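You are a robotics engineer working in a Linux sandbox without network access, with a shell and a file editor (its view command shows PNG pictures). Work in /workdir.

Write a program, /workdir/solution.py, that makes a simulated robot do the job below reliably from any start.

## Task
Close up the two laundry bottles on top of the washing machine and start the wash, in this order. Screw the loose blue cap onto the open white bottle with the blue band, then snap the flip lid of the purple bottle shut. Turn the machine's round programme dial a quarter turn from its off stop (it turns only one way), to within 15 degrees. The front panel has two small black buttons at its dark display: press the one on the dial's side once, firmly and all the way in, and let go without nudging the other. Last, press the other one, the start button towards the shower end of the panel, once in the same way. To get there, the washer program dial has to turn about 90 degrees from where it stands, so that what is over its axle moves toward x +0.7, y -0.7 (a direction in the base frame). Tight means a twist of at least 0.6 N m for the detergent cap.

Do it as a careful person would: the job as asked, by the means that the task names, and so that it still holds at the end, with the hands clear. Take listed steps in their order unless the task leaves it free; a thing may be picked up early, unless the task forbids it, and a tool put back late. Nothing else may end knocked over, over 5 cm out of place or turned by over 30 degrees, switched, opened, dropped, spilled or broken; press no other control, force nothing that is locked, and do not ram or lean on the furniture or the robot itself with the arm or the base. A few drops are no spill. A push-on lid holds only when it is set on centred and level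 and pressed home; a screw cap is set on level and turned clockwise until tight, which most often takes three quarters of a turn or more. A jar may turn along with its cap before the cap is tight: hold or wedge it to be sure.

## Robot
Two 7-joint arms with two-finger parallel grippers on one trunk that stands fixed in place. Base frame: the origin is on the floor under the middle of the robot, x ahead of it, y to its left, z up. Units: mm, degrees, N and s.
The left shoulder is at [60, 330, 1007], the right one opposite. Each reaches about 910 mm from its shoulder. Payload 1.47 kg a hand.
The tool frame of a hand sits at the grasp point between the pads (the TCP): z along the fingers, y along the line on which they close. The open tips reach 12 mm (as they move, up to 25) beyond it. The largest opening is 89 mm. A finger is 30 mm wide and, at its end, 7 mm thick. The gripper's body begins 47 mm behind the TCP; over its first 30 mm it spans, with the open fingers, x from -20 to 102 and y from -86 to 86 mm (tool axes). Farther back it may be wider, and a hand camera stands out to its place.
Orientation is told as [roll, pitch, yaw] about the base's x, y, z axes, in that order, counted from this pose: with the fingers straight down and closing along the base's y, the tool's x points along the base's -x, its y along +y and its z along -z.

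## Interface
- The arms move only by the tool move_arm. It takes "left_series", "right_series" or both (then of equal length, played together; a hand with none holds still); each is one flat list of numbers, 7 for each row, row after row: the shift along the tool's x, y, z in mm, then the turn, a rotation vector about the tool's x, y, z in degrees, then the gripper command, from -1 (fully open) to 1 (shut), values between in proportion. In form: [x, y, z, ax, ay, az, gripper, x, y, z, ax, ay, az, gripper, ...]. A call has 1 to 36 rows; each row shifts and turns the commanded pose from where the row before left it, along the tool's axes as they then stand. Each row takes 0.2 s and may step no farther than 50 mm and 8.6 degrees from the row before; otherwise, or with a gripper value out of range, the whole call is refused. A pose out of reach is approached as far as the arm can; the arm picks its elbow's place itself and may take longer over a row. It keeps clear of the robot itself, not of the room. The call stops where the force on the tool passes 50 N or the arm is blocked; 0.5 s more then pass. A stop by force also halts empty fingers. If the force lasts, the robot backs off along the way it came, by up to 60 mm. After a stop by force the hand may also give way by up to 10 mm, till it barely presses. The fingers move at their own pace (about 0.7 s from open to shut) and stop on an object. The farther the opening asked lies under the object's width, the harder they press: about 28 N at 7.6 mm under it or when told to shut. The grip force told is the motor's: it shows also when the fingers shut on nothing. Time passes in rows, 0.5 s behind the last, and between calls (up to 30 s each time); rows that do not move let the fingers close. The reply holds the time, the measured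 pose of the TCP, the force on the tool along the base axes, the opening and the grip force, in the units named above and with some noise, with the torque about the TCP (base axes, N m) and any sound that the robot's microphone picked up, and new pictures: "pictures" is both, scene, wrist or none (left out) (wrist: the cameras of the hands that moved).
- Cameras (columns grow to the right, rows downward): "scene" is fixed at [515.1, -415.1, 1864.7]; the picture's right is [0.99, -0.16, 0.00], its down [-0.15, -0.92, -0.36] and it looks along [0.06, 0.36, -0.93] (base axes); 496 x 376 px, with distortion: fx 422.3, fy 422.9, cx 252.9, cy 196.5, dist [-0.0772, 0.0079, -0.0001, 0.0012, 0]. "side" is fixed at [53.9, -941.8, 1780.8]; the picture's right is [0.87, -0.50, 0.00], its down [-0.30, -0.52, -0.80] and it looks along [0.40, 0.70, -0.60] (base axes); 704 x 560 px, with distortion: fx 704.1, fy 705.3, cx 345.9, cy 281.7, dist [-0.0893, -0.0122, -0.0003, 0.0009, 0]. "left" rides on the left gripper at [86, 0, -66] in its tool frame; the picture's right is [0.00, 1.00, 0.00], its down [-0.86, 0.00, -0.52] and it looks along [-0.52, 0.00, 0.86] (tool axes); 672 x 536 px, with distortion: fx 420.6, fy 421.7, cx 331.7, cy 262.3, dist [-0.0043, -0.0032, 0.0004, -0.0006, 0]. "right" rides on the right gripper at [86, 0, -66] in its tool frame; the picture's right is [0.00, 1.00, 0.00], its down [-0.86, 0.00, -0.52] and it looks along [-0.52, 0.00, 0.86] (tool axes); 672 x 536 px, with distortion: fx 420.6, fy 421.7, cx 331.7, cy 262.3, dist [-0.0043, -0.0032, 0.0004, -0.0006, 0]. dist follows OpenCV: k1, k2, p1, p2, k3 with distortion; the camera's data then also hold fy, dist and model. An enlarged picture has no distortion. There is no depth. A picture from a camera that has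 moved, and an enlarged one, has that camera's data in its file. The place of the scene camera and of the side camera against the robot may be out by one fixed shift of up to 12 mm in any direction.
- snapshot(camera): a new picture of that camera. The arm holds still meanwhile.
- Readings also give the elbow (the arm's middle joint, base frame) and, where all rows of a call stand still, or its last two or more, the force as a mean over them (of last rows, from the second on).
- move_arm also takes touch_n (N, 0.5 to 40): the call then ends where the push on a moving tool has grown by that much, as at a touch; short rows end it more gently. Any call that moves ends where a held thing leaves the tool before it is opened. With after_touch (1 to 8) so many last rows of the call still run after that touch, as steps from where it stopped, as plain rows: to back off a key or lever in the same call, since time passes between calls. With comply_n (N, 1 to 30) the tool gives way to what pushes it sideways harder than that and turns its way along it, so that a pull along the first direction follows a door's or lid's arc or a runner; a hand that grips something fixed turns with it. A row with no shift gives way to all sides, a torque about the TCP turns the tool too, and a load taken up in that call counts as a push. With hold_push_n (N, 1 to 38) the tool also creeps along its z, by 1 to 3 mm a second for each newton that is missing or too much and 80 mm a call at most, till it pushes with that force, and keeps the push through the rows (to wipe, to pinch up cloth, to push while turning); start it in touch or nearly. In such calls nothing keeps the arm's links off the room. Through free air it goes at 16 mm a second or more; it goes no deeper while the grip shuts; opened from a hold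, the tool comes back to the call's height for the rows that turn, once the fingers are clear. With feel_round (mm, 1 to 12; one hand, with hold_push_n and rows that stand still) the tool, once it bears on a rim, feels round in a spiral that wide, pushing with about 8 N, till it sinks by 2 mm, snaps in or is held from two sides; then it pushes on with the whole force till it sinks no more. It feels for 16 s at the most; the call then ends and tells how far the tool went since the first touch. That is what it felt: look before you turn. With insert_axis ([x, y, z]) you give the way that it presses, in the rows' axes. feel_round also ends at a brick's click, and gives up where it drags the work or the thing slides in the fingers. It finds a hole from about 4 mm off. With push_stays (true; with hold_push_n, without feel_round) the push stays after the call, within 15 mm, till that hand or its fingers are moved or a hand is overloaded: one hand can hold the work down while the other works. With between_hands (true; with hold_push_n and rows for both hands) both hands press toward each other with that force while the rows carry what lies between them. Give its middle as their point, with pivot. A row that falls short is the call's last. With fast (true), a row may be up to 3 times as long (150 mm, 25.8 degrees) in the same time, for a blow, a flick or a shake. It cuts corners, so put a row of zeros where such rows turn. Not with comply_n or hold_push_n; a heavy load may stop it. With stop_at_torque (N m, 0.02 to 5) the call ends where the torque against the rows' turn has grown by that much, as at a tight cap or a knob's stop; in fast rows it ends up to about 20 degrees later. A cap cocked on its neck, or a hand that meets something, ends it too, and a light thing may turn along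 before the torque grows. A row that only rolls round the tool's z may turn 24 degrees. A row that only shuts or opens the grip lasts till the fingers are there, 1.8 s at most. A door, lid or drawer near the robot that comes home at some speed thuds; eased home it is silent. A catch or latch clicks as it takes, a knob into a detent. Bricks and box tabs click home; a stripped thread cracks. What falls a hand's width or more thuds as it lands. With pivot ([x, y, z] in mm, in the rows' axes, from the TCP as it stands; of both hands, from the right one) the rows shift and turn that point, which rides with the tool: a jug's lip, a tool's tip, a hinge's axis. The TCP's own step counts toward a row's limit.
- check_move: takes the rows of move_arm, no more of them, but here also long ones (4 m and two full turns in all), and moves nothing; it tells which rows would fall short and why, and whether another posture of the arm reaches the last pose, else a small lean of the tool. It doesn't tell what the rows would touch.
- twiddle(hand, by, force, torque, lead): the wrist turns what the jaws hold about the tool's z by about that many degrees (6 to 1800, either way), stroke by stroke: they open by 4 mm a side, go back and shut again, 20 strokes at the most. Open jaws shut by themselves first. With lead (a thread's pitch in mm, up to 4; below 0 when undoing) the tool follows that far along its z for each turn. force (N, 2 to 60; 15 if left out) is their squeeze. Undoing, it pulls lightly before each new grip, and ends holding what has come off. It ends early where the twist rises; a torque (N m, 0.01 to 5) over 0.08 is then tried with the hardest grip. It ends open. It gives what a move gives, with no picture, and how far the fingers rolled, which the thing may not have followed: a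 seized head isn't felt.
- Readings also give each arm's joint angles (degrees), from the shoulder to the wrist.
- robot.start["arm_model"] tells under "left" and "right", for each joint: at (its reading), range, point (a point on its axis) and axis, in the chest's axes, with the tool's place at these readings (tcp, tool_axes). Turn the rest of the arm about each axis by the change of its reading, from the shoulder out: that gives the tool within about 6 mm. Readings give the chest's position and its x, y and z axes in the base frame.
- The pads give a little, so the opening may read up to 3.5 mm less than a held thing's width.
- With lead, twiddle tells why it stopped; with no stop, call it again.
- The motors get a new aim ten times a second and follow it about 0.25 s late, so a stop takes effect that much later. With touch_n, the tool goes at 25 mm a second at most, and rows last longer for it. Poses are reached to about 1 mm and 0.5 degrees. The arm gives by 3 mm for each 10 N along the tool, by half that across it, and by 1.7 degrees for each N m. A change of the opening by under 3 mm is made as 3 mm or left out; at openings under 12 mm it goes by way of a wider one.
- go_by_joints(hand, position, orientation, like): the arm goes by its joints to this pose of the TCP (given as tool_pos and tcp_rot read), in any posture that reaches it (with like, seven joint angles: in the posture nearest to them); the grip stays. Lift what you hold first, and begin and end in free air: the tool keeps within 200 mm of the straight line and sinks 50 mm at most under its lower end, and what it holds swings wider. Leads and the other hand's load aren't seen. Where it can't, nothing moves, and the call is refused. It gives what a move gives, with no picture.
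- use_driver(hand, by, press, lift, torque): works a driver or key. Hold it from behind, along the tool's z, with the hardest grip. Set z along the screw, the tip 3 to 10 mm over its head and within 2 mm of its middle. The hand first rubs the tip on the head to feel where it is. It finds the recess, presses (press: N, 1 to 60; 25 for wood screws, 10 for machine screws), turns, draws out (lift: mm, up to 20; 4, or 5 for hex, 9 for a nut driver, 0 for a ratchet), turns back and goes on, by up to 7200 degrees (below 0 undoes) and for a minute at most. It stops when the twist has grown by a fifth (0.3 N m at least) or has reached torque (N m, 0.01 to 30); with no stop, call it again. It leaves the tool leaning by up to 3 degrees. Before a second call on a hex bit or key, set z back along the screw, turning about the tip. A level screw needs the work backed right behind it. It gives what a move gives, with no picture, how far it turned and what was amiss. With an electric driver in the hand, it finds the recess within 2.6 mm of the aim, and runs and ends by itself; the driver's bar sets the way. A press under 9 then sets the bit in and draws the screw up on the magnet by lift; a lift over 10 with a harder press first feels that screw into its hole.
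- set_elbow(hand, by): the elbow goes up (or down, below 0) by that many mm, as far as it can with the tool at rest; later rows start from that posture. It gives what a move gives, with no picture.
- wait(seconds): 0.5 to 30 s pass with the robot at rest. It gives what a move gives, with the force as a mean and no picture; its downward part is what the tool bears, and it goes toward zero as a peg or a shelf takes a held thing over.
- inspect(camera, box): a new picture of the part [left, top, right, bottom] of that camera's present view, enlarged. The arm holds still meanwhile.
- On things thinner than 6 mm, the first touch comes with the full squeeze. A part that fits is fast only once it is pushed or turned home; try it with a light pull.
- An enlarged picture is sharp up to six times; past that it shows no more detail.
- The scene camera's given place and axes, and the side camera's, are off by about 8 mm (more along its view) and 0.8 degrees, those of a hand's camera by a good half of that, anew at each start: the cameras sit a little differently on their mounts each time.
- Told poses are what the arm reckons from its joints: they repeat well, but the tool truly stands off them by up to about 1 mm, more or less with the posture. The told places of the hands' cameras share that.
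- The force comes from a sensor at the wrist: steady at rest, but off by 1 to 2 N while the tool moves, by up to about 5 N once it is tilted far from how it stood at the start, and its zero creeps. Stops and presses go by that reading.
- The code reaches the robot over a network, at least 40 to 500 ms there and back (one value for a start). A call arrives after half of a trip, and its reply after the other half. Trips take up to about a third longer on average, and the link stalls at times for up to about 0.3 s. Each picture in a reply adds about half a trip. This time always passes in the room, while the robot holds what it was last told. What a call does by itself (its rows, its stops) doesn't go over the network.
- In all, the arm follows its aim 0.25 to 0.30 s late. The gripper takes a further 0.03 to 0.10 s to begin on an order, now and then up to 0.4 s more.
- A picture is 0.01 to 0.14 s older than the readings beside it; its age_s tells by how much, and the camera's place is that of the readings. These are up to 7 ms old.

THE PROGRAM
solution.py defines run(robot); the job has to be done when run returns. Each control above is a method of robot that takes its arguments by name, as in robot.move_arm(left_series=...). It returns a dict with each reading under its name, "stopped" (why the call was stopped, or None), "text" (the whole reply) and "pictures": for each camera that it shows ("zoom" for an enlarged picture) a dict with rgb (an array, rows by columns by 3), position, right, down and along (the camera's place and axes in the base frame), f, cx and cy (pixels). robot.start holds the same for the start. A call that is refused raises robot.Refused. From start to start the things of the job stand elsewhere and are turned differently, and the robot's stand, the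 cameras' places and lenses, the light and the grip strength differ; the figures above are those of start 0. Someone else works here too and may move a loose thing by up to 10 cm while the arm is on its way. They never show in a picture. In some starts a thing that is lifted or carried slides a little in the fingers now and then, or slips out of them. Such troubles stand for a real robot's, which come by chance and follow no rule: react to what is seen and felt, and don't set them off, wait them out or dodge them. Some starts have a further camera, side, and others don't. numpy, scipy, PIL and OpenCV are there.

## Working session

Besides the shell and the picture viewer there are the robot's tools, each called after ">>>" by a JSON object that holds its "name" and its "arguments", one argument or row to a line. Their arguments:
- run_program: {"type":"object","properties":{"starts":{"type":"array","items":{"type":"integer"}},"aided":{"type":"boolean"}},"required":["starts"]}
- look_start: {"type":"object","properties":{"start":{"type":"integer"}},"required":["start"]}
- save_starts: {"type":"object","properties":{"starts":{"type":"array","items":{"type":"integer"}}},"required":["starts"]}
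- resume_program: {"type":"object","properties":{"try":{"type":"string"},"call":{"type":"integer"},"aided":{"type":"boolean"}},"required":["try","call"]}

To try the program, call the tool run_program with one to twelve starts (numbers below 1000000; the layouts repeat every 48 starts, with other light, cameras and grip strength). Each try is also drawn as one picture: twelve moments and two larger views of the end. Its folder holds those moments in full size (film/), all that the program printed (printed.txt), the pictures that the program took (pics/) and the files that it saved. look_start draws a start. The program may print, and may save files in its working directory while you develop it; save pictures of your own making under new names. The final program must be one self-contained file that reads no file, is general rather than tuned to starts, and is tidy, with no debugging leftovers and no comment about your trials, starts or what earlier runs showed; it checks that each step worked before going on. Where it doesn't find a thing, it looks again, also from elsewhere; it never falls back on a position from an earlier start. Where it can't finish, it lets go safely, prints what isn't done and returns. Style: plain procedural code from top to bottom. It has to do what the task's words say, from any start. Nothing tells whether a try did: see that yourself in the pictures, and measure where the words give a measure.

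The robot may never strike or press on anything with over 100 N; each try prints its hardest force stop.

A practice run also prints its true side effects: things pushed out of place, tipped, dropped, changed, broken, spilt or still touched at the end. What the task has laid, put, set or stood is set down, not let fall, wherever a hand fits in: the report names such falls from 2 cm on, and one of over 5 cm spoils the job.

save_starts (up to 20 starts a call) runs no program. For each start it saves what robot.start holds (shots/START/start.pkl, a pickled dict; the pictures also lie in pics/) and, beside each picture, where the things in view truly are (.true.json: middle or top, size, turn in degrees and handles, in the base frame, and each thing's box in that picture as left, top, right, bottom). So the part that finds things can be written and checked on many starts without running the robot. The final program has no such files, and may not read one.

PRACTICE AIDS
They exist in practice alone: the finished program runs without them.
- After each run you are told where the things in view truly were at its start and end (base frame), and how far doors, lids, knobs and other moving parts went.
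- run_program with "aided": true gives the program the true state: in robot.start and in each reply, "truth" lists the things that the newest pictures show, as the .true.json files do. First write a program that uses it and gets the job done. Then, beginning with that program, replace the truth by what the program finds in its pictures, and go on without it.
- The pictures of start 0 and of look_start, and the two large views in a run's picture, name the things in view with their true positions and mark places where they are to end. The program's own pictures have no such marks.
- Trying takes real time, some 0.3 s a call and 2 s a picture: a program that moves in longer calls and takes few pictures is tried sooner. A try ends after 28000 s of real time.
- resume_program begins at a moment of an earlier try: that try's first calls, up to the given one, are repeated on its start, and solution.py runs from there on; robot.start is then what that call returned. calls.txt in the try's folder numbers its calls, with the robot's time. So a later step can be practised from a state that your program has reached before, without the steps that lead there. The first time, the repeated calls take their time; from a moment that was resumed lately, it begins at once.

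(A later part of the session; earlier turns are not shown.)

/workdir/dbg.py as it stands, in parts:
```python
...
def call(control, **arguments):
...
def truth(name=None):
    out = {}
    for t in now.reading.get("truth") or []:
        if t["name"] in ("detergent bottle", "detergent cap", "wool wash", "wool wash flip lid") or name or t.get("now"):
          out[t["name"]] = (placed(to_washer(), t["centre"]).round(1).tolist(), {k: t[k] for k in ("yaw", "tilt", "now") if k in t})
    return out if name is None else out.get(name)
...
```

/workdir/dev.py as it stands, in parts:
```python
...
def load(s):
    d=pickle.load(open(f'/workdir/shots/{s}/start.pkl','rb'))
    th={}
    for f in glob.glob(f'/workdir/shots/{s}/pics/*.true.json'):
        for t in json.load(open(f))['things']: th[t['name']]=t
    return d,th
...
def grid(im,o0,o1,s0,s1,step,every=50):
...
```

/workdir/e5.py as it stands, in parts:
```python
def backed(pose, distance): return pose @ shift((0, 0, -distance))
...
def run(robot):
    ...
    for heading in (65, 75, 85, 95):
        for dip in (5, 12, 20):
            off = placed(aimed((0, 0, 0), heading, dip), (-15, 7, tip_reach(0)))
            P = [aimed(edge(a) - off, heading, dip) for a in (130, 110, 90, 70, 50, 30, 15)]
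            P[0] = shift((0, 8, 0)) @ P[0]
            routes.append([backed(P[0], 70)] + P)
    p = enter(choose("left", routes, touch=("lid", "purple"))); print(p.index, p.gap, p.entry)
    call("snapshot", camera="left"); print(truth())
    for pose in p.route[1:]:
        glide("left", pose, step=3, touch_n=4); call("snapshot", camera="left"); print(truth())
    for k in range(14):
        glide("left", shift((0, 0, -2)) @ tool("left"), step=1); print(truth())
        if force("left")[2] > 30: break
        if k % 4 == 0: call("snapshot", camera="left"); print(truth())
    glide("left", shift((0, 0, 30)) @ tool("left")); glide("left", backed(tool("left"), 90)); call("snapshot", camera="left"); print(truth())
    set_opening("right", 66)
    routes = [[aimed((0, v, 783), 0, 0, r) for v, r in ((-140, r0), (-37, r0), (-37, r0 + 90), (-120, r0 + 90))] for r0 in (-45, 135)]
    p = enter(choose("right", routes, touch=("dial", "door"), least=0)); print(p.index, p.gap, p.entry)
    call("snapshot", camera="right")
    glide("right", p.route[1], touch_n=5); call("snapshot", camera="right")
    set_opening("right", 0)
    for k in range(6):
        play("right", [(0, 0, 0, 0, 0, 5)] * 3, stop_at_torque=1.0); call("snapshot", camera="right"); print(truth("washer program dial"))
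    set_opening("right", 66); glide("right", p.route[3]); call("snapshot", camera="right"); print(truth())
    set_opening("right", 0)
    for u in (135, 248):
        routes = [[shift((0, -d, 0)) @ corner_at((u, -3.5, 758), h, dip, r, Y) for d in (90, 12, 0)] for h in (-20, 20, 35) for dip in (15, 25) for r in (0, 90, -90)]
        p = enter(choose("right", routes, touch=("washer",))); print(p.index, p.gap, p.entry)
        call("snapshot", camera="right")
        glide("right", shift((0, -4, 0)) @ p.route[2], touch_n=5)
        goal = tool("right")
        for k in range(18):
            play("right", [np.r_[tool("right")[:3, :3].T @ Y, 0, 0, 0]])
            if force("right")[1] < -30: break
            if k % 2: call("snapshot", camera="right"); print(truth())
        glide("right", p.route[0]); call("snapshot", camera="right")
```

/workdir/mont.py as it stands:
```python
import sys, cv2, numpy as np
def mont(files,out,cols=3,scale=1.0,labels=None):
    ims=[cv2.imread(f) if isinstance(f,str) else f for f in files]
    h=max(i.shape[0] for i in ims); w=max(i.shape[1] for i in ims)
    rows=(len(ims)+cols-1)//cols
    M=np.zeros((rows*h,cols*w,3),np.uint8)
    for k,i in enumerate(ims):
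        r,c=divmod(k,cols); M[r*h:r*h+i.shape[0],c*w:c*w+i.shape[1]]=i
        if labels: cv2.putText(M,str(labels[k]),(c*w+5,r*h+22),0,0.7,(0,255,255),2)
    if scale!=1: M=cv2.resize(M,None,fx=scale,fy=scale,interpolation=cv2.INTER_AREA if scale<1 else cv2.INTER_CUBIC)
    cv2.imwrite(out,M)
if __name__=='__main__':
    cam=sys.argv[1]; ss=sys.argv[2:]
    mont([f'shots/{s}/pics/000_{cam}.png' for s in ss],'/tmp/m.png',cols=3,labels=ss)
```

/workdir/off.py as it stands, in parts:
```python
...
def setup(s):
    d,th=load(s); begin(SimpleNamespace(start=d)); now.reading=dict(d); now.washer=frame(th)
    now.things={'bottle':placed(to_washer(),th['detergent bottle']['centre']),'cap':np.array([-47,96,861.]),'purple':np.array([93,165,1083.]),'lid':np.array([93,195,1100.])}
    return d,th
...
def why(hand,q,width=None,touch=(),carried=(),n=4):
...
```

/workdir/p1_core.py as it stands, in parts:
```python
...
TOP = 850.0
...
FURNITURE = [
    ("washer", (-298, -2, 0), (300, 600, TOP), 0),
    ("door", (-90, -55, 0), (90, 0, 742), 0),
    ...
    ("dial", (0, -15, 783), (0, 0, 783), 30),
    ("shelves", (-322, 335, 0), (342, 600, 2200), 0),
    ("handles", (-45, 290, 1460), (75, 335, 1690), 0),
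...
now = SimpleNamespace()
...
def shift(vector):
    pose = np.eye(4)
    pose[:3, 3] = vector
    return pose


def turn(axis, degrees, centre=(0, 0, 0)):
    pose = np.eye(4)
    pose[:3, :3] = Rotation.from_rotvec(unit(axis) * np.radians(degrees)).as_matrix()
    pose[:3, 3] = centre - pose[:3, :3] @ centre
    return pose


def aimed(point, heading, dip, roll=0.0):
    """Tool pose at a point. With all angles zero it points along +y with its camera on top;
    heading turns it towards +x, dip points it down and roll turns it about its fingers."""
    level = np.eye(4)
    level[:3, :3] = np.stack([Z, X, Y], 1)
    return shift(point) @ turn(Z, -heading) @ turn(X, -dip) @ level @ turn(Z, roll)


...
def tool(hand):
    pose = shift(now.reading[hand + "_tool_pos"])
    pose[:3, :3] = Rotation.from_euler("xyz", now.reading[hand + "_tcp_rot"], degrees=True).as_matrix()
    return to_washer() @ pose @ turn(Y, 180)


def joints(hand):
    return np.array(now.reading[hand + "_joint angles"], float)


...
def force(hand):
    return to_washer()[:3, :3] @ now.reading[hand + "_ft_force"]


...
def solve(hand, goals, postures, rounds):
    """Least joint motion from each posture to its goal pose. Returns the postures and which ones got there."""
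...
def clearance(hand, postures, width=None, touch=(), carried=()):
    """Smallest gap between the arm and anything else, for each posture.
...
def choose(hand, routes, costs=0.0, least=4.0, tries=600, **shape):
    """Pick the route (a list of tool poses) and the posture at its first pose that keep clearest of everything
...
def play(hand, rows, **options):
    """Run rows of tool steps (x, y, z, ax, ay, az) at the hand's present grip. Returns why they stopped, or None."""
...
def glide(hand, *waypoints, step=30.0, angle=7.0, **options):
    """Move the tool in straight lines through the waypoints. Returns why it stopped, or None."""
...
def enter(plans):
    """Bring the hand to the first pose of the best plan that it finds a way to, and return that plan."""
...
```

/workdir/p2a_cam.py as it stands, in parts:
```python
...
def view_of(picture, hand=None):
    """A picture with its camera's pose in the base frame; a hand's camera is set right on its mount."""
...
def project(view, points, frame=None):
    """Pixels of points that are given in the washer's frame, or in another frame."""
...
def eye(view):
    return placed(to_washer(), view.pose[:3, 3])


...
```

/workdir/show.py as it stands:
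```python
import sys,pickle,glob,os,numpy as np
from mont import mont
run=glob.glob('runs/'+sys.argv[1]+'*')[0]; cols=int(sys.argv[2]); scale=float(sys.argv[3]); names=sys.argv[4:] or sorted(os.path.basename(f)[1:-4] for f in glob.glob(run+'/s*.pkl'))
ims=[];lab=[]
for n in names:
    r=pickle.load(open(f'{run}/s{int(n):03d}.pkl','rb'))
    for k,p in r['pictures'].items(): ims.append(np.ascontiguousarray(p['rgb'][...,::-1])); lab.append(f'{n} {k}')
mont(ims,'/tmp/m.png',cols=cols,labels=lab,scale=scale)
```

```bash
cd /workdir && cat > log.py <<'EOF'
import sys,glob,ast,re
run=glob.glob('runs/'+sys.argv[1]+'*')[0]; last=None
for l in open(run+'/printed.txt'):
    l=l.rstrip()
    if l.startswith("{'"):
        d=ast.literal_eval(l); ch={k:v for k,v in d.items() if last is None or (k in last and last[k]!=v)}
        last={**(last or {}),**d}
        if ch: print('     ',' '.join(f"{k.replace('detergent ','').replace('wool wash','pur').replace('washer ','')}{v[0]}{list(v[1].values())}" for k,v in ch.items()))
    elif re.match(r'#\d+ t[\d.]+ snapshot',l): pass
    else: print(l.replace('move_arm ','').replace('stopped in row','row')[:int(sys.argv[2]) if len(sys.argv)>2 else 200])
EOF
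python log.py 012 | head -60; python show.py 012 4 0.6 $(ls runs/012*/s*.pkl | sed 's/.*\/s0*//; s/.pkl//' | tr '\n' ' ')
```

```text
      bottle[-169.0, 130.8, 945.0][19.0, 0] pur flip lid[92.6, 198.7, 1098.0][120.0] cap[-46.7, 96.2, 861.0][-135.0, 0] pur[92.6, 166.2, 966.0][-45.0, 0]
#1 t1.7 {} l p[-191.1   94.1 1228.7] F[-0.1  0.1  0.1] T[-0.01, -0.0, 0.0] w0.0 g23
8 8.342811015093517 [ 24.4  17.9  10.5  92.   80.5   4.2 -85.4]
#14 t20.4 {'touch_n': 4} l p[  80.6  225.8 1124.4] F[-0.1 -0.1  0.2] T[0.04, 0.01, 0.0] w0.0 g22
#16 t22.8 {'touch_n': 4} l p[  80.3  209.2 1133.2] F[-0.1  0.1  0.7] T[0.02, -0.01, -0.01] w0.0 g23
      pur flip lid[92.6, 193.0, 1101.0][100.9] pur[92.6, 166.2, 967.0][-45.0, 0]
#18 t24.6 {'touch_n': 4} l p[  80.4  199.2 1137.7] F[-0.3 -0.1  0.5] T[0.04, 0.03, 0.02] w0.0 g23
      pur flip lid[93.3, 189.5, 1102.0][90.7]
#20 t26.5 {'touch_n': 4} l p[  81.   187.2 1138. ] F[-0.1  0.1  0. ] T[0.03, -0.03, -0.03] w0.0 g22
      pur flip lid[92.6, 183.1, 1103.0][71.3]
#22 t28.4 {'touch_n': 4} l p[  81.3  176.6 1134.7] F[-0.2 -0.2  0. ] T[0.04, -0.02, 0.02] w0.0 g22
      pur flip lid[93.3, 176.8, 1101.0][52.7]
#24 t30.3 {'touch_n': 4} l p[  80.3  167.1 1129.4] F[-0.1 -0.1  0. ] T[0.02, -0.01, 0.0] w0.0 g23
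      pur flip lid[92.6, 171.8, 1097.0][34.5]
#26 t32.1 {'touch_n': 4} l p[  80.7  162.4 1120.7] F[-0.1 -0.1  0.4] T[0.03, 0.03, -0.02] w0.0 g23
      pur flip lid[92.6, 167.6, 1093.0][17.5]
#28 t33.6 {} l p[  80.9  162.8 1118.7] F[-0.3  0.   0.4] T[0.02, 0.04, -0.01] w0.0 g22
      pur flip lid[92.6, 167.6, 1092.0][14.1]
      pur flip lid[92.6, 167.6, 1092.0][14.0]
#30 t35.0 {} l p[  80.5  162.4 1116.5] F[-0.1 -0.1  0.1] T[0.02, 0.01, 0.01] w0.0 g23
      pur flip lid[93.3, 166.9, 1090.0][9.8]
#31 t36.1 {} l p[  80.8  161.6 1114.8] F[-0.1 -0.4  0.2] T[0.04, 0.01, 0.03] w0.0 g23
      pur flip lid[92.6, 166.2, 1089.0][5.9]
#32 t37.3 {} l p[  80.5  162.  1114.5] F[-0.3 -0.4  1.4] T[0.04, 0.01, 0.05] w0.0 g22
      pur flip lid[92.6, 166.2, 1089.0][5.8]
#33 t38.4 {} l p[  80.4  162.  1114.1] F[-0.2 -0.5  3.6] T[0.04, -0.04, 0.03] w0.0 g22
      pur flip lid[92.6, 166.2, 1089.0][5.6]
#35 t39.8 {} l p[  80.3  161.9 1114. ] F[-0.5 -0.8  4.9] T[0.02, -0.05, 0.04] w0.0 g22
      pur flip lid[92.6, 166.2, 1089.0][5.5]
#36 t41.0 {} l p[  80.3  161.9 1113.9] F[-0.4 -1.1  5.8] T[0.01, -0.06, 0.02] w0.0 g22
#37 t42.2 {} l p[  80.2  161.9 1113.7] F[-0.8 -0.8  7.3] T[0.03, -0.1, 0.04] w0.0 g22
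      pur flip lid[92.6, 166.2, 1089.0][5.3]
#38 t43.3 {} l p[  80.2  161.9 1113.6] F[-1.  -0.8  9.1] T[0.02, -0.12, 0.0] w0.0 g22
      pur flip lid[92.6, 166.2, 1089.0][5.2]
#40 t44.7 {} l p[  79.9  161.9 1113.4] F[-1.3 -1.2 11. ] T[0.01, -0.16, 0.02] w0.0 g22
      pur flip lid[92.6, 166.2, 1089.0][5.1]
#41 t45.9 {} l p[  79.9  161.9 1113.3] F[-1.8 -1.3 12.4] T[0.01, -0.18, 0.01] w0.0 g22
      pur flip lid[92.6, 166.2, 1089.0][5.0]
#42 t47.0 {} l p[  79.8  161.9 1113.2] F[-1.7 -0.8 12.9] T[0.04, -0.19, 0.03] w0.0 g22
      pur flip lid[92.6, 166.2, 1089.0][4.9]
#43 t48.1 {} l p[  79.8  161.9 1113.1] F[-1.  -1.4 14.4] T[0.02, -0.25, 0.04] w0.0 g22
      pur flip lid[92.6, 166.2, 1089.0][4.8]
#45 t49.5 {} l p[  79.8  161.9 1113. ] F[-1.9 -1.2 16.2] T[0.03, -0.24, 0.01] w0.0 g21
      pur flip lid[92.6, 166.2, 1089.0][4.7]
#46 t50.5 {} l p[  81.   162.3 1124.6] F[-0.1 -0.4  0.1] T[0.04, -0.0, 0.03] w0.0 g22
#47 t51.9 {} l p[  -3.7  154.6 1155.2] F[0.1 0.3 0.4] T[0.0, 0.03, -0.04] w0.0 g22
      pur flip lid[92.6, 166.2, 1089.0][5.9] pur[92.6, 166.2, 966.0][-45.0, 0]
#49 t53.8 {} r p[-107.1 -216.9 1229.8] F[ 0.2 -0.4  0.1] T[0.05, 0.04, 0.0] w66.1 g0
Traceback (most recent call last):
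  File "solution.py", line 619, in run
    p = enter(choose("right", routes, touch=("dial", "door"), least=0)); print(p.index, p.gap, p.entry)
  File "solution.py", line 447, in enter
    raise Trouble("the arm found no clear way")
<run_path>.Trouble: the arm found no clear way
```

View /tmp/m.png

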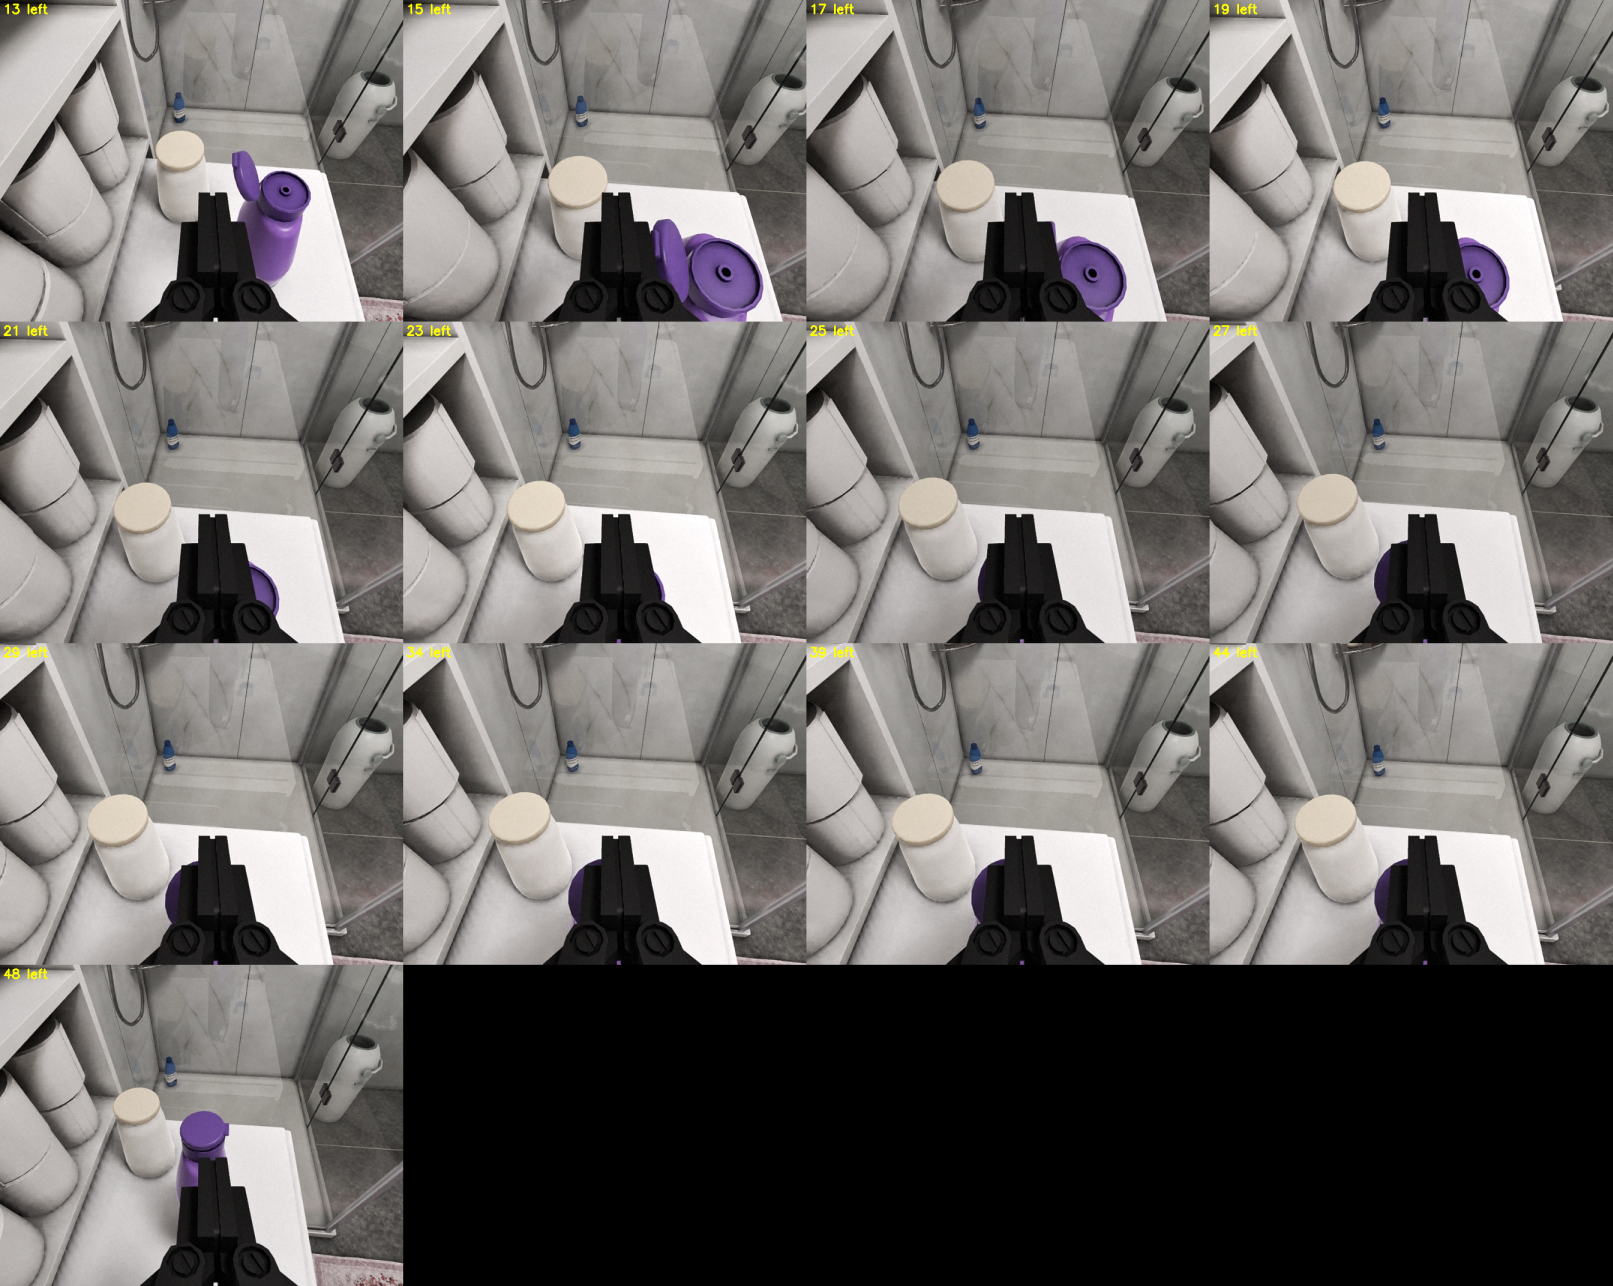

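```bash
cd /workdir && cat >> off.py <<'EOF'
from dev import grid
from mont import mont
def orth(v,o,a,b,na,nb,step,every=20):
    A,B=np.meshgrid(np.arange(na)*step,np.arange(nb)*step)
    P=np.array(o,float)+A[...,None]*np.array(a,float)+B[...,None]*np.array(b,float)
    uv=project(v,P).astype(np.float32); im=cv2.remap(v.rgb.astype(np.uint8),uv[...,0],uv[...,1],cv2.INTER_CUBIC)
    i=int(np.abs(a).argmax()); j=int(np.abs(b).argmax())
    return grid(im,o[i],o[j],a[i],b[j],step,every)
def snap(run,n):
    r=pickle.load(open(glob.glob(f'/workdir/runs/{run}*')[0]+f'/s{n:03d}.pkl','rb')); return r
EOF
cat > t13.py <<'EOF'
from off import *
d,th=setup(0); now.mount_error=pickle.load(open('/tmp/me.pkl','rb'))
pic=lambda n:list(pickle.load(open(f'runs/004_start0/{n}.pkl','rb'))['pictures'].values())[0]
ims=[]
for n in('a6','a2','a1'):
    v=view_of(pic(n),'right'); print(n,eye(v)); ims.append(orth(v,(-100,0,860),X,-Z,620,500,.5))
v=view_of(pic('a12'),'left'); print(eye(v)); ims.append(orth(v,(-150,50,783),X,-Y,620,500,.5))
d,th=setup(14); r=snap('011',6); now.mount_error=r['mount']
for n in (6,8):
    v=view_of(snap('011',n)['pictures']['left'],'left'); print(eye(v)); ims.append(orth(v,(-150,50,783),X,-Y,620,500,.5))
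mont(ims,'/tmp/m.png',cols=3)
EOF
python t13.py
```

```text
a6 [  31.2 -160.3  878.1]
a2 [ 101.  -195.   883.7]
a1 [  60.7 -212.5 1155.7]
[-323.2  -52.7 1293.9]
[-117.1   51.6 1048.3]
[-117.8   52.2  968.3]
```

View /tmp/m.png

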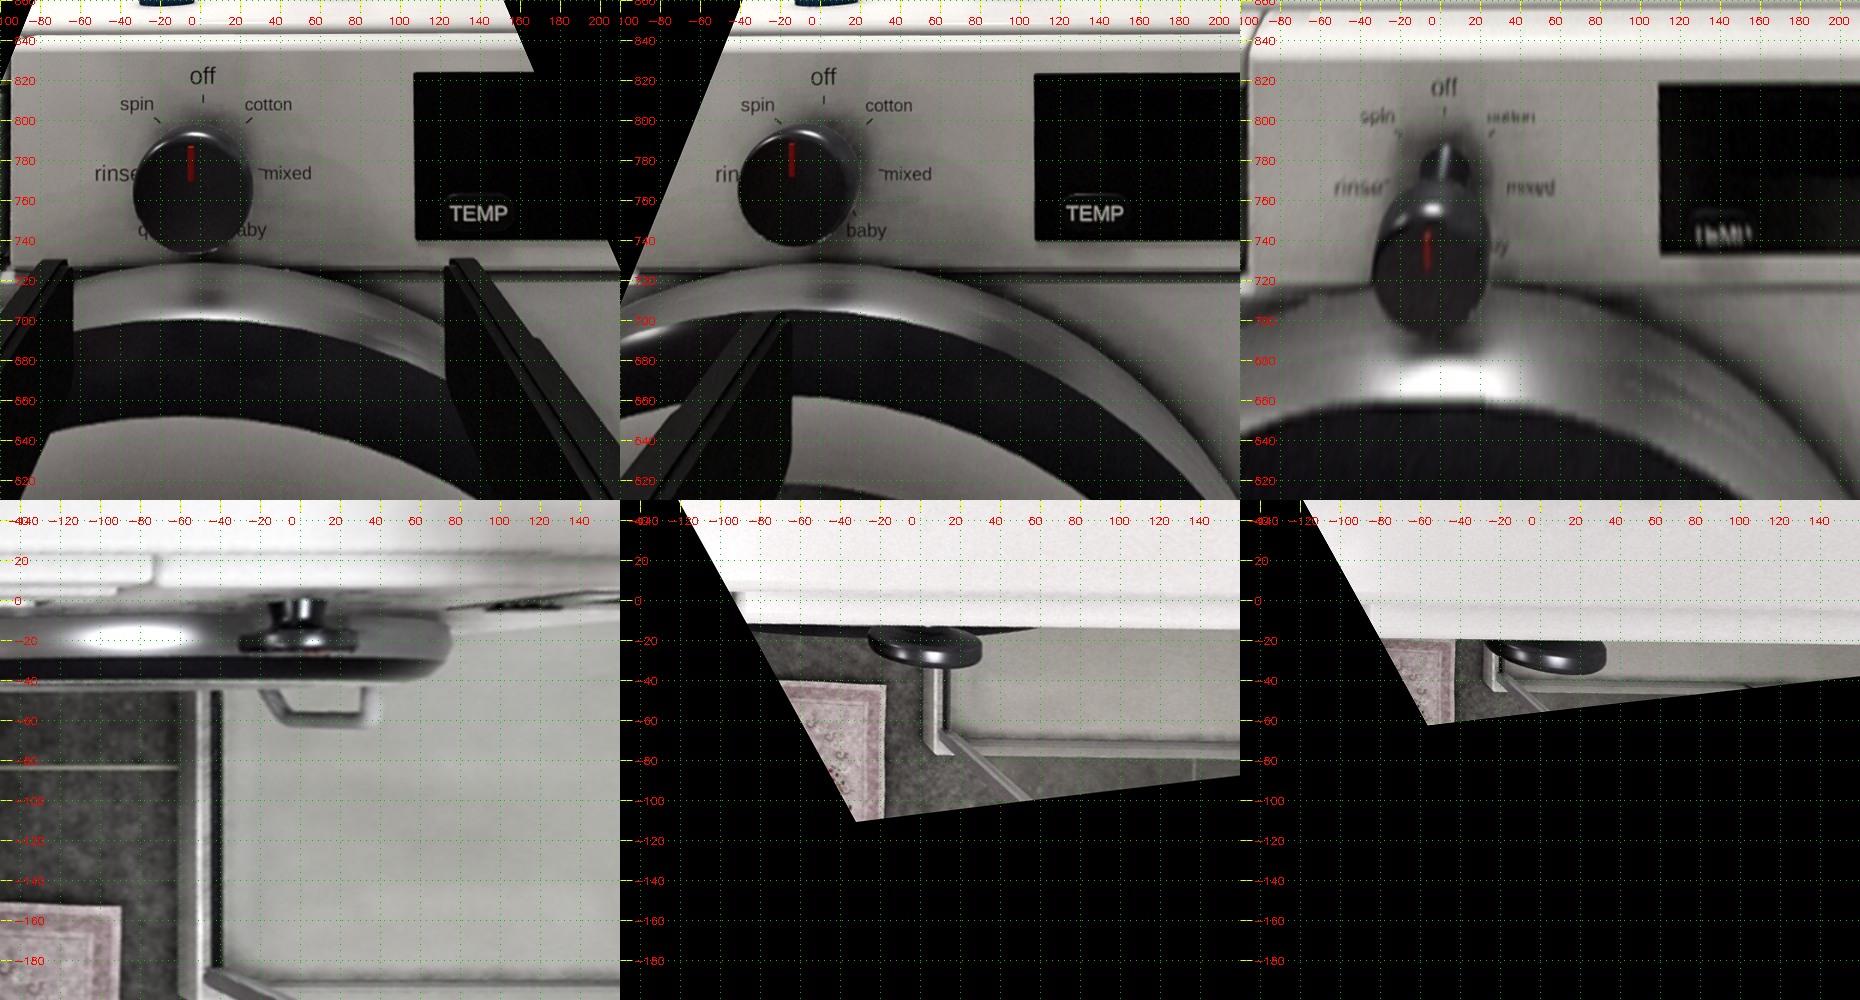

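```bash
cd /workdir && python - <<'EOF'
s=open('p1_core.py').read()
a=s.index('    ("washer", (-298'); b=s.index('    ("shelves"')
s=s[:a]+'''    ("washer", (-298, -4, 0), (300, 600, TOP), 0),
    ("door", (-90, -35, 0), (90, 0, 734), 0),
    ("door", (-170, -50, 0), (170, 0, 716), 0),
    ("door", (-265, -60, 0), (265, 0, 670), 0),
    ("dial", (-18, -22, 765), (18, 0, 801), 8),
'''+s[b:]
open('p1_core.py','w').write(s)
s=open('e5.py').read()
s=s.replace('''    for pose in p.route[1:]:
        glide("left", pose, step=3, touch_n=4); call("snapshot", camera="left"); print(truth())
    for k in range(14):
        glide("left", shift((0, 0, -2)) @ tool("left"), step=1); print(truth())
        if force("left")[2] > 30: break
        if k % 4 == 0: call("snapshot", camera="left"); print(truth())
    glide("left", shift((0, 0, 30)) @ tool("left"));''','''    glide("left", *p.route[1:], step=5, touch_n=4)
    for k in range(14):
        glide("left", shift((0, 0, -4)) @ tool("left"), step=2); print(truth(), tool("left")[:3, 2])
        if force("left")[2] > 36: break
    print(now.reading.keys())
    glide("left", shift((0, 0, 60)) @ tool("left"));''')
open('e5.py','w').write(s)
EOF
cat p1_core.py p2a_cam.py dbg.py e5.py > solution.py
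cat > t14.py <<'EOF'
from off import *
setup(14); now.reading['right_grip_width']=66
routes = [[aimed((0, v, 783), 0, 0, r) for v, r in ((-140, r0), (-37, r0), (-37, r0 + 90), (-120, r0 + 90))] for r0 in (-45, 135)]
P=choose("right", routes, touch=("dial", "door"), least=0); print(P and [(p.index,p.gap,p.entry) for p in P])
h='right'; lim=now.arms[h].limits
for r in (-45,45):
  for v in (-140,-37):
        G=aimed((0,v,783),0,0,r)
        seeds=np.clip(joints(h)+60*now.random.normal(size=(300,7)),lim[:,0]+20,lim[:,1]-20)
        q,ok=solve(h,G,seeds,40); q=q[ok]
        if len(q)==0: print(r,v,'none'); continue
        g=clearance(h,q,touch=('dial',)); print(r,v,len(q),(g>4).sum(),q[g.argmax()],why(h,q[g.argmax()],touch=('dial',)))
EOF
python t14.py
```

```text
[(np.int64(1), np.float64(12.388119080851084), array([  91.1,  -57.5, -133.6,  151.3,   86.3,   50.2,  -57.2])), (np.int64(1), np.float64(12.389548720854918), array([  91.8,  -56.7, -134.1,  151.3,   86.8,   51.1,  -57.2])), (np.int64(1), np.float64(12.394715425309414), array([  99.4,  -51.1, -139.5,  151.2,   90.1,   58.9,  -57.5])), (np.int64(1), np.float64(12.393783962277894), array([ 100.2,  -50.5, -140.1,  151.2,   90.4,   59.6,  -57.5])), (np.int64(1), np.float64(12.381701167599658), array([ 107.9,  -46.2, -145.9,  151.3,   93.1,   66.2,  -57.3])), (np.int64(1), np.float64(12.336212654834526), array([ 10.1,  45.2, -33.2, 153.9, 117.2, 116.6, -46.1]))]
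-45 -140 135 22 [ -4.5  40.3 -22.1 153.  111.2 107.2 130. ] [(47.7, 'trunk0', 61, 5), (68.6, 'self0'), (76.9, 'door', 0, 6), (86.0, 'door', 0, 6)]
-45 -37 75 60 [ 144.6  -74.1 -159.   132.2  -66.9  -79.3  -75.3] [(10.0, 'door', 0, 6), (12.5, 'washer', 4, 6), (23.6, 'dial', 16, 6), (24.0, 'door', 16, 6)]
45 -140 193 163 [  -6.8   39.7  -20.2  152.9  110.4  105.7 -140.4] [(47.8, 'trunk0', 61, 5), (69.2, 'self0'), (76.9, 'door', 8, 6), (85.9, 'door', 8, 6)]
45 -37 120 114 [-122.8  -62.6  133.5  150.8  167.8  122.1 -100.7] [(10.0, 'door', 9, 6), (12.4, 'washer', 8, 6), (23.5, 'dial', 19, 6), (24.0, 'door', 19, 6)]
```

```bash
cd /workdir && python - <<'EOF'
s=open('e5.py').read()
a=s.index('    routes = [[aimed((0, v, 783)'); b=s.index('    call("snapshot", camera="right")\n    glide("right", p.route[1]')
s=s[:a]+'''    D = np.array([0, -20., 783]); routes = []
    for dip in (0, 15, 30):
        for a0 in (-60, -45, -30):
            g = turn(Y, a0, D) @ backed(aimed(D, 0, dip), 15); e = turn(Y, 90, D) @ g
            routes.append([backed(g, 70), g, turn(Y, 30, D) @ g, turn(Y, 60, D) @ g, e, backed(e, 60)])
    p = enter(choose("right", routes, touch=("dial",), least=2)); print(p.index, p.gap, p.entry)
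'''+s[b:]
s=s.replace('play("right", [(0, 0, 0, 0, 0, 5)] * 3, stop_at_torque=1.0)','glide("right", turn(Y, 15 * k + 15, D) @ p.route[1], angle=5)').replace('glide("right", p.route[3]); call("snapshot", camera="right"); print(truth())\n    set_op','glide("right", p.route[-1]); call("snapshot", camera="right"); print(truth())\n    set_op')
s=s.replace('shift((0, -4, 0)) @ p.route[2]','shift((0, -6, 0)) @ p.route[2]').replace("range(18)","range(22)").replace("[np.r_[tool(\"right\")[:3, :3].T @ Y, 0, 0, 0]]","[np.r_[tool(\"right\")[:3, :3].T @ Y * (1 if k < 12 else 2), 0, 0, 0]]")
open('e5.py','w').write(s)
EOF
cat p1_core.py p2a_cam.py dbg.py e5.py > solution.py
```

```text
(no output)
```

>>> {"name": "run_program", "arguments": {
  "starts": [14],
  "aided": true
}}

```text
start 14: the program ran to its end; ended at 150 s after 142 calls; force stops 0; side effects: none; picture: runs/013_start14/film.png
truly, at the start (base frame, mm): detergent bottle middle [504.0, 40.0, 945.0], turned 19.0 degrees; wool wash flip lid middle [737.0, -97.0, 1098.0], turned to 120.0 degrees (shut 0.0, open 150.0); washer program dial middle [519.0, -184.0, 783.0], turned to 0.0 degrees (shut 0.0, open 310.0); washer temperature button middle [625.0, -269.0, 758.0], slid to -0.0 (shut 0.0, open 3.0); washer start button middle [705.0, -348.0, 758.0], slid to -0.0 (shut 0.0, open 3.0); toilet roll middle [750.0, 212.0, 1172.0], turned -72.0 degrees; detergent cap middle [566.0, -71.0, 861.0], turned -135.0 degrees; toilet roll middle [757.0, 205.0, 1027.0], turned -41.0 degrees; wool wash middle [714.0, -120.0, 966.0], turned -45.0 degrees; toilet roll middle [854.0, 117.0, 1172.0], turned -25.0 degrees; left tall cabinet door middle [667.0, 184.0, 1586.0], turned to 0.0 degrees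 (shut 0.0, open 105.0); toilet roll middle [844.0, 128.0, 1027.0], turned 53.0 degrees
truly, at the end (base frame, mm): detergent bottle middle [504.0, 40.0, 945.0], turned 19.0 degrees; wool wash flip lid middle [714.0, -120.0, 1087.0], turned to -0.0 degrees (shut 0.0, open 150.0); washer program dial middle [519.0, -184.0, 783.0], turned to 90.1 degrees (shut 0.0, open 310.0); washer temperature button middle [625.0, -269.0, 758.0], slid to -0.0 (shut 0.0, open 3.0); washer start button middle [705.0, -348.0, 758.0], slid to -0.0 (shut 0.0, open 3.0); wool wash middle [714.0, -120.0, 967.0], turned -45.0 degrees; toilet roll middle [854.0, 117.0, 1172.0], turned -25.0 degrees; toilet roll middle [750.0, 212.0, 1172.0], turned -72.0 degrees; jar lid middle [866.0, -124.0, 991.0], turned -135.0 degrees; toilet roll middle [844.0, 128.0, 1027.0], turned 53.0 degrees; detergent cap middle [566.0, -71.0, 861.0], turned -135.0 degrees; toilet roll middle [757.0, 205.0, 1027.0], turned -41.0 degrees; toilet roll middle [921.0, 42.0, 1027.0], turned 147.0 degrees; scent bead jar middle [866.0, -124.0, 917.0], turned -135.0 degrees; washer door middle [527.0, -177.0, 495.0], turned to 0.0 degrees (shut 0.0, open 125.0); toilet roll middle [839.0, 126.0, 929.0], turned 6.0 degrees
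truly, parts that move: wool wash flip lid turns from 0 (shut) to 150 (open) degrees: 120 at the start, -0 to 120 on the way, -0 at the end; washer program dial turns from 0 (shut) to 310 (open) degrees: 0 at the start, 0 to 90.1 on the way, 90.1 at the end; washer temperature button slides from 0 (shut) to 3 (open) mm: -0 at the start, -0 to 2.8 on the way, -0 at the end; washer start button slides from 0 (shut) to 3 (open) mm: -0 at the start, -0 to 2.6 on the way, -0 at the end; left tall cabinet door turns from 0 (shut) to 105 (open) degrees: 0 at the start, 0 to 0 on the way, 0 at the end; washer door turns from 0 (shut) to 125 (open) degrees: 0 at the start, 0 to 0 on the way, 0 at the end; detergent drawer slides from 0 (shut) to 170 (open) mm: 0 at the start, 0 to 0 on the way, 0 at the end
 program dial': ([0.0, -17.0, 783.0], {'now': 90.1}), 'washer start button': ([248.2, 0.7, 758.0], {'now': 2.4}), 'wool wash': ([92.6, 166.2, 967.0], {'yaw': -45.0, 'tilt': 0}), 'detergent cap': ([-46.7, 96.2, 861.0], {'yaw': -135.0, 'tilt': 0})}
#131 t142.1 move_arm {} r p[245.3 -28.8 757.1] F[ -2.  -10.5   2. ] T[-0.01, 0.04, 0.08] w0.0 g16  stops so far: 1
#132 t143.1 move_arm {} r p[245.4 -28.7 757.1] F[ -3.3 -14.6   2.9] T[0.01, 0.04, 0.11] w0.0 g16  stops so far: 1
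#133 t143.1 snapshot {'camera': 'right'}  
{'detergent bottle': ([-169.0, 130.8, 945.0], {'yaw': 19.0, 'tilt': 0}), 'wool wash flip lid': ([92.6, 166.2, 1087.0], {'now': -0.0}), 'washer program dial': ([0.0, -17.0, 783.0], {'now': 90.1}), 'washer start button': ([248.2, 0.7, 758.0], {'now': 2.5}), 'wool wash': ([92.6, 166.2, 967.0], {'yaw': -45.0, 'tilt': 0}), 'detergent cap': ([-46.7, 96.2, 861.0], {'yaw': -135.0, 'tilt': 0})}
#134 t144.3 move_arm {} r p[245.3 -28.6 757.1] F[ -4.6 -18.7   3.9] T[0.05, 0.02, 0.15] w0.0 g16  stops so far: 1
#135 t145.2 move_arm {} r p[245.3 -28.6 757.1] F[ -4.7 -20.6   4.6] T[0.03, 0.06, 0.15] w0.0 g16  stops so far: 1
#136 t145.2 snapshot {'camera': 'right'}  
{'detergent bottle': ([-169.0, 130.8, 945.0], {'yaw': 19.0, 'tilt': 0}), 'wool wash flip lid': ([92.6, 166.2, 1087.0], {'now': -0.0}), 'washer program dial': ([0.0, -17.0, 783.0], {'now': 90.1}), 'washer start button': ([248.2, 0.7, 758.0], {'now': 2.5}), 'wool wash': ([92.6, 166.2, 967.0], {'yaw': -45.0, 'tilt': 0}), 'detergent cap': ([-46.7, 96.2, 861.0], {'yaw': -135.0, 'tilt': 0})}
#137 t146.4 move_arm {} r p[245.3 -28.6 757.1] F[ -6.2 -24.7   5.3] T[0.09, 0.02, 0.16] w0.0 g16  stops so far: 1
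#138 t147.4 move_arm {} r p[245.2 -28.6 757.1] F[ -8.  -29.1   6.4] T[0.12, 0.01, 0.17] w0.0 g16  stops so far: 1
#139 t147.4 snapshot {'camera': 'right'}  
{'detergent bottle': ([-169.0, 130.8, 945.0], {'yaw': 19.0, 'tilt': 0}), 'wool wash flip lid': ([92.6, 166.2, 1087.0], {'now': -0.0}), 'washer program dial': ([0.0, -17.0, 783.0], {'now': 90.1}), 'washer start button': ([248.2, 0.7, 758.0], {'now': 2.6}), 'wool wash': ([92.6, 166.2, 967.0], {'yaw': -45.0, 'tilt': 0}), 'detergent cap': ([-46.7, 96.2, 861.0], {'yaw': -135.0, 'tilt': 0})}
#140 t148.6 move_arm {} r p[245.2 -28.6 757. ] F[ -9.3 -33.4   7.7] T[0.12, 0.02, 0.23] w0.0 g15  stops so far: 1
#141 t150.1 move_arm {} r p[ 245.8 -106.2  758.2] F[ 0.4 -0.6 -0.2] T[-0.01, 0.01, 0.05] w0.0 g16  stops so far: 1
#142 t150.1 snapshot {'camera': 'right'}
```

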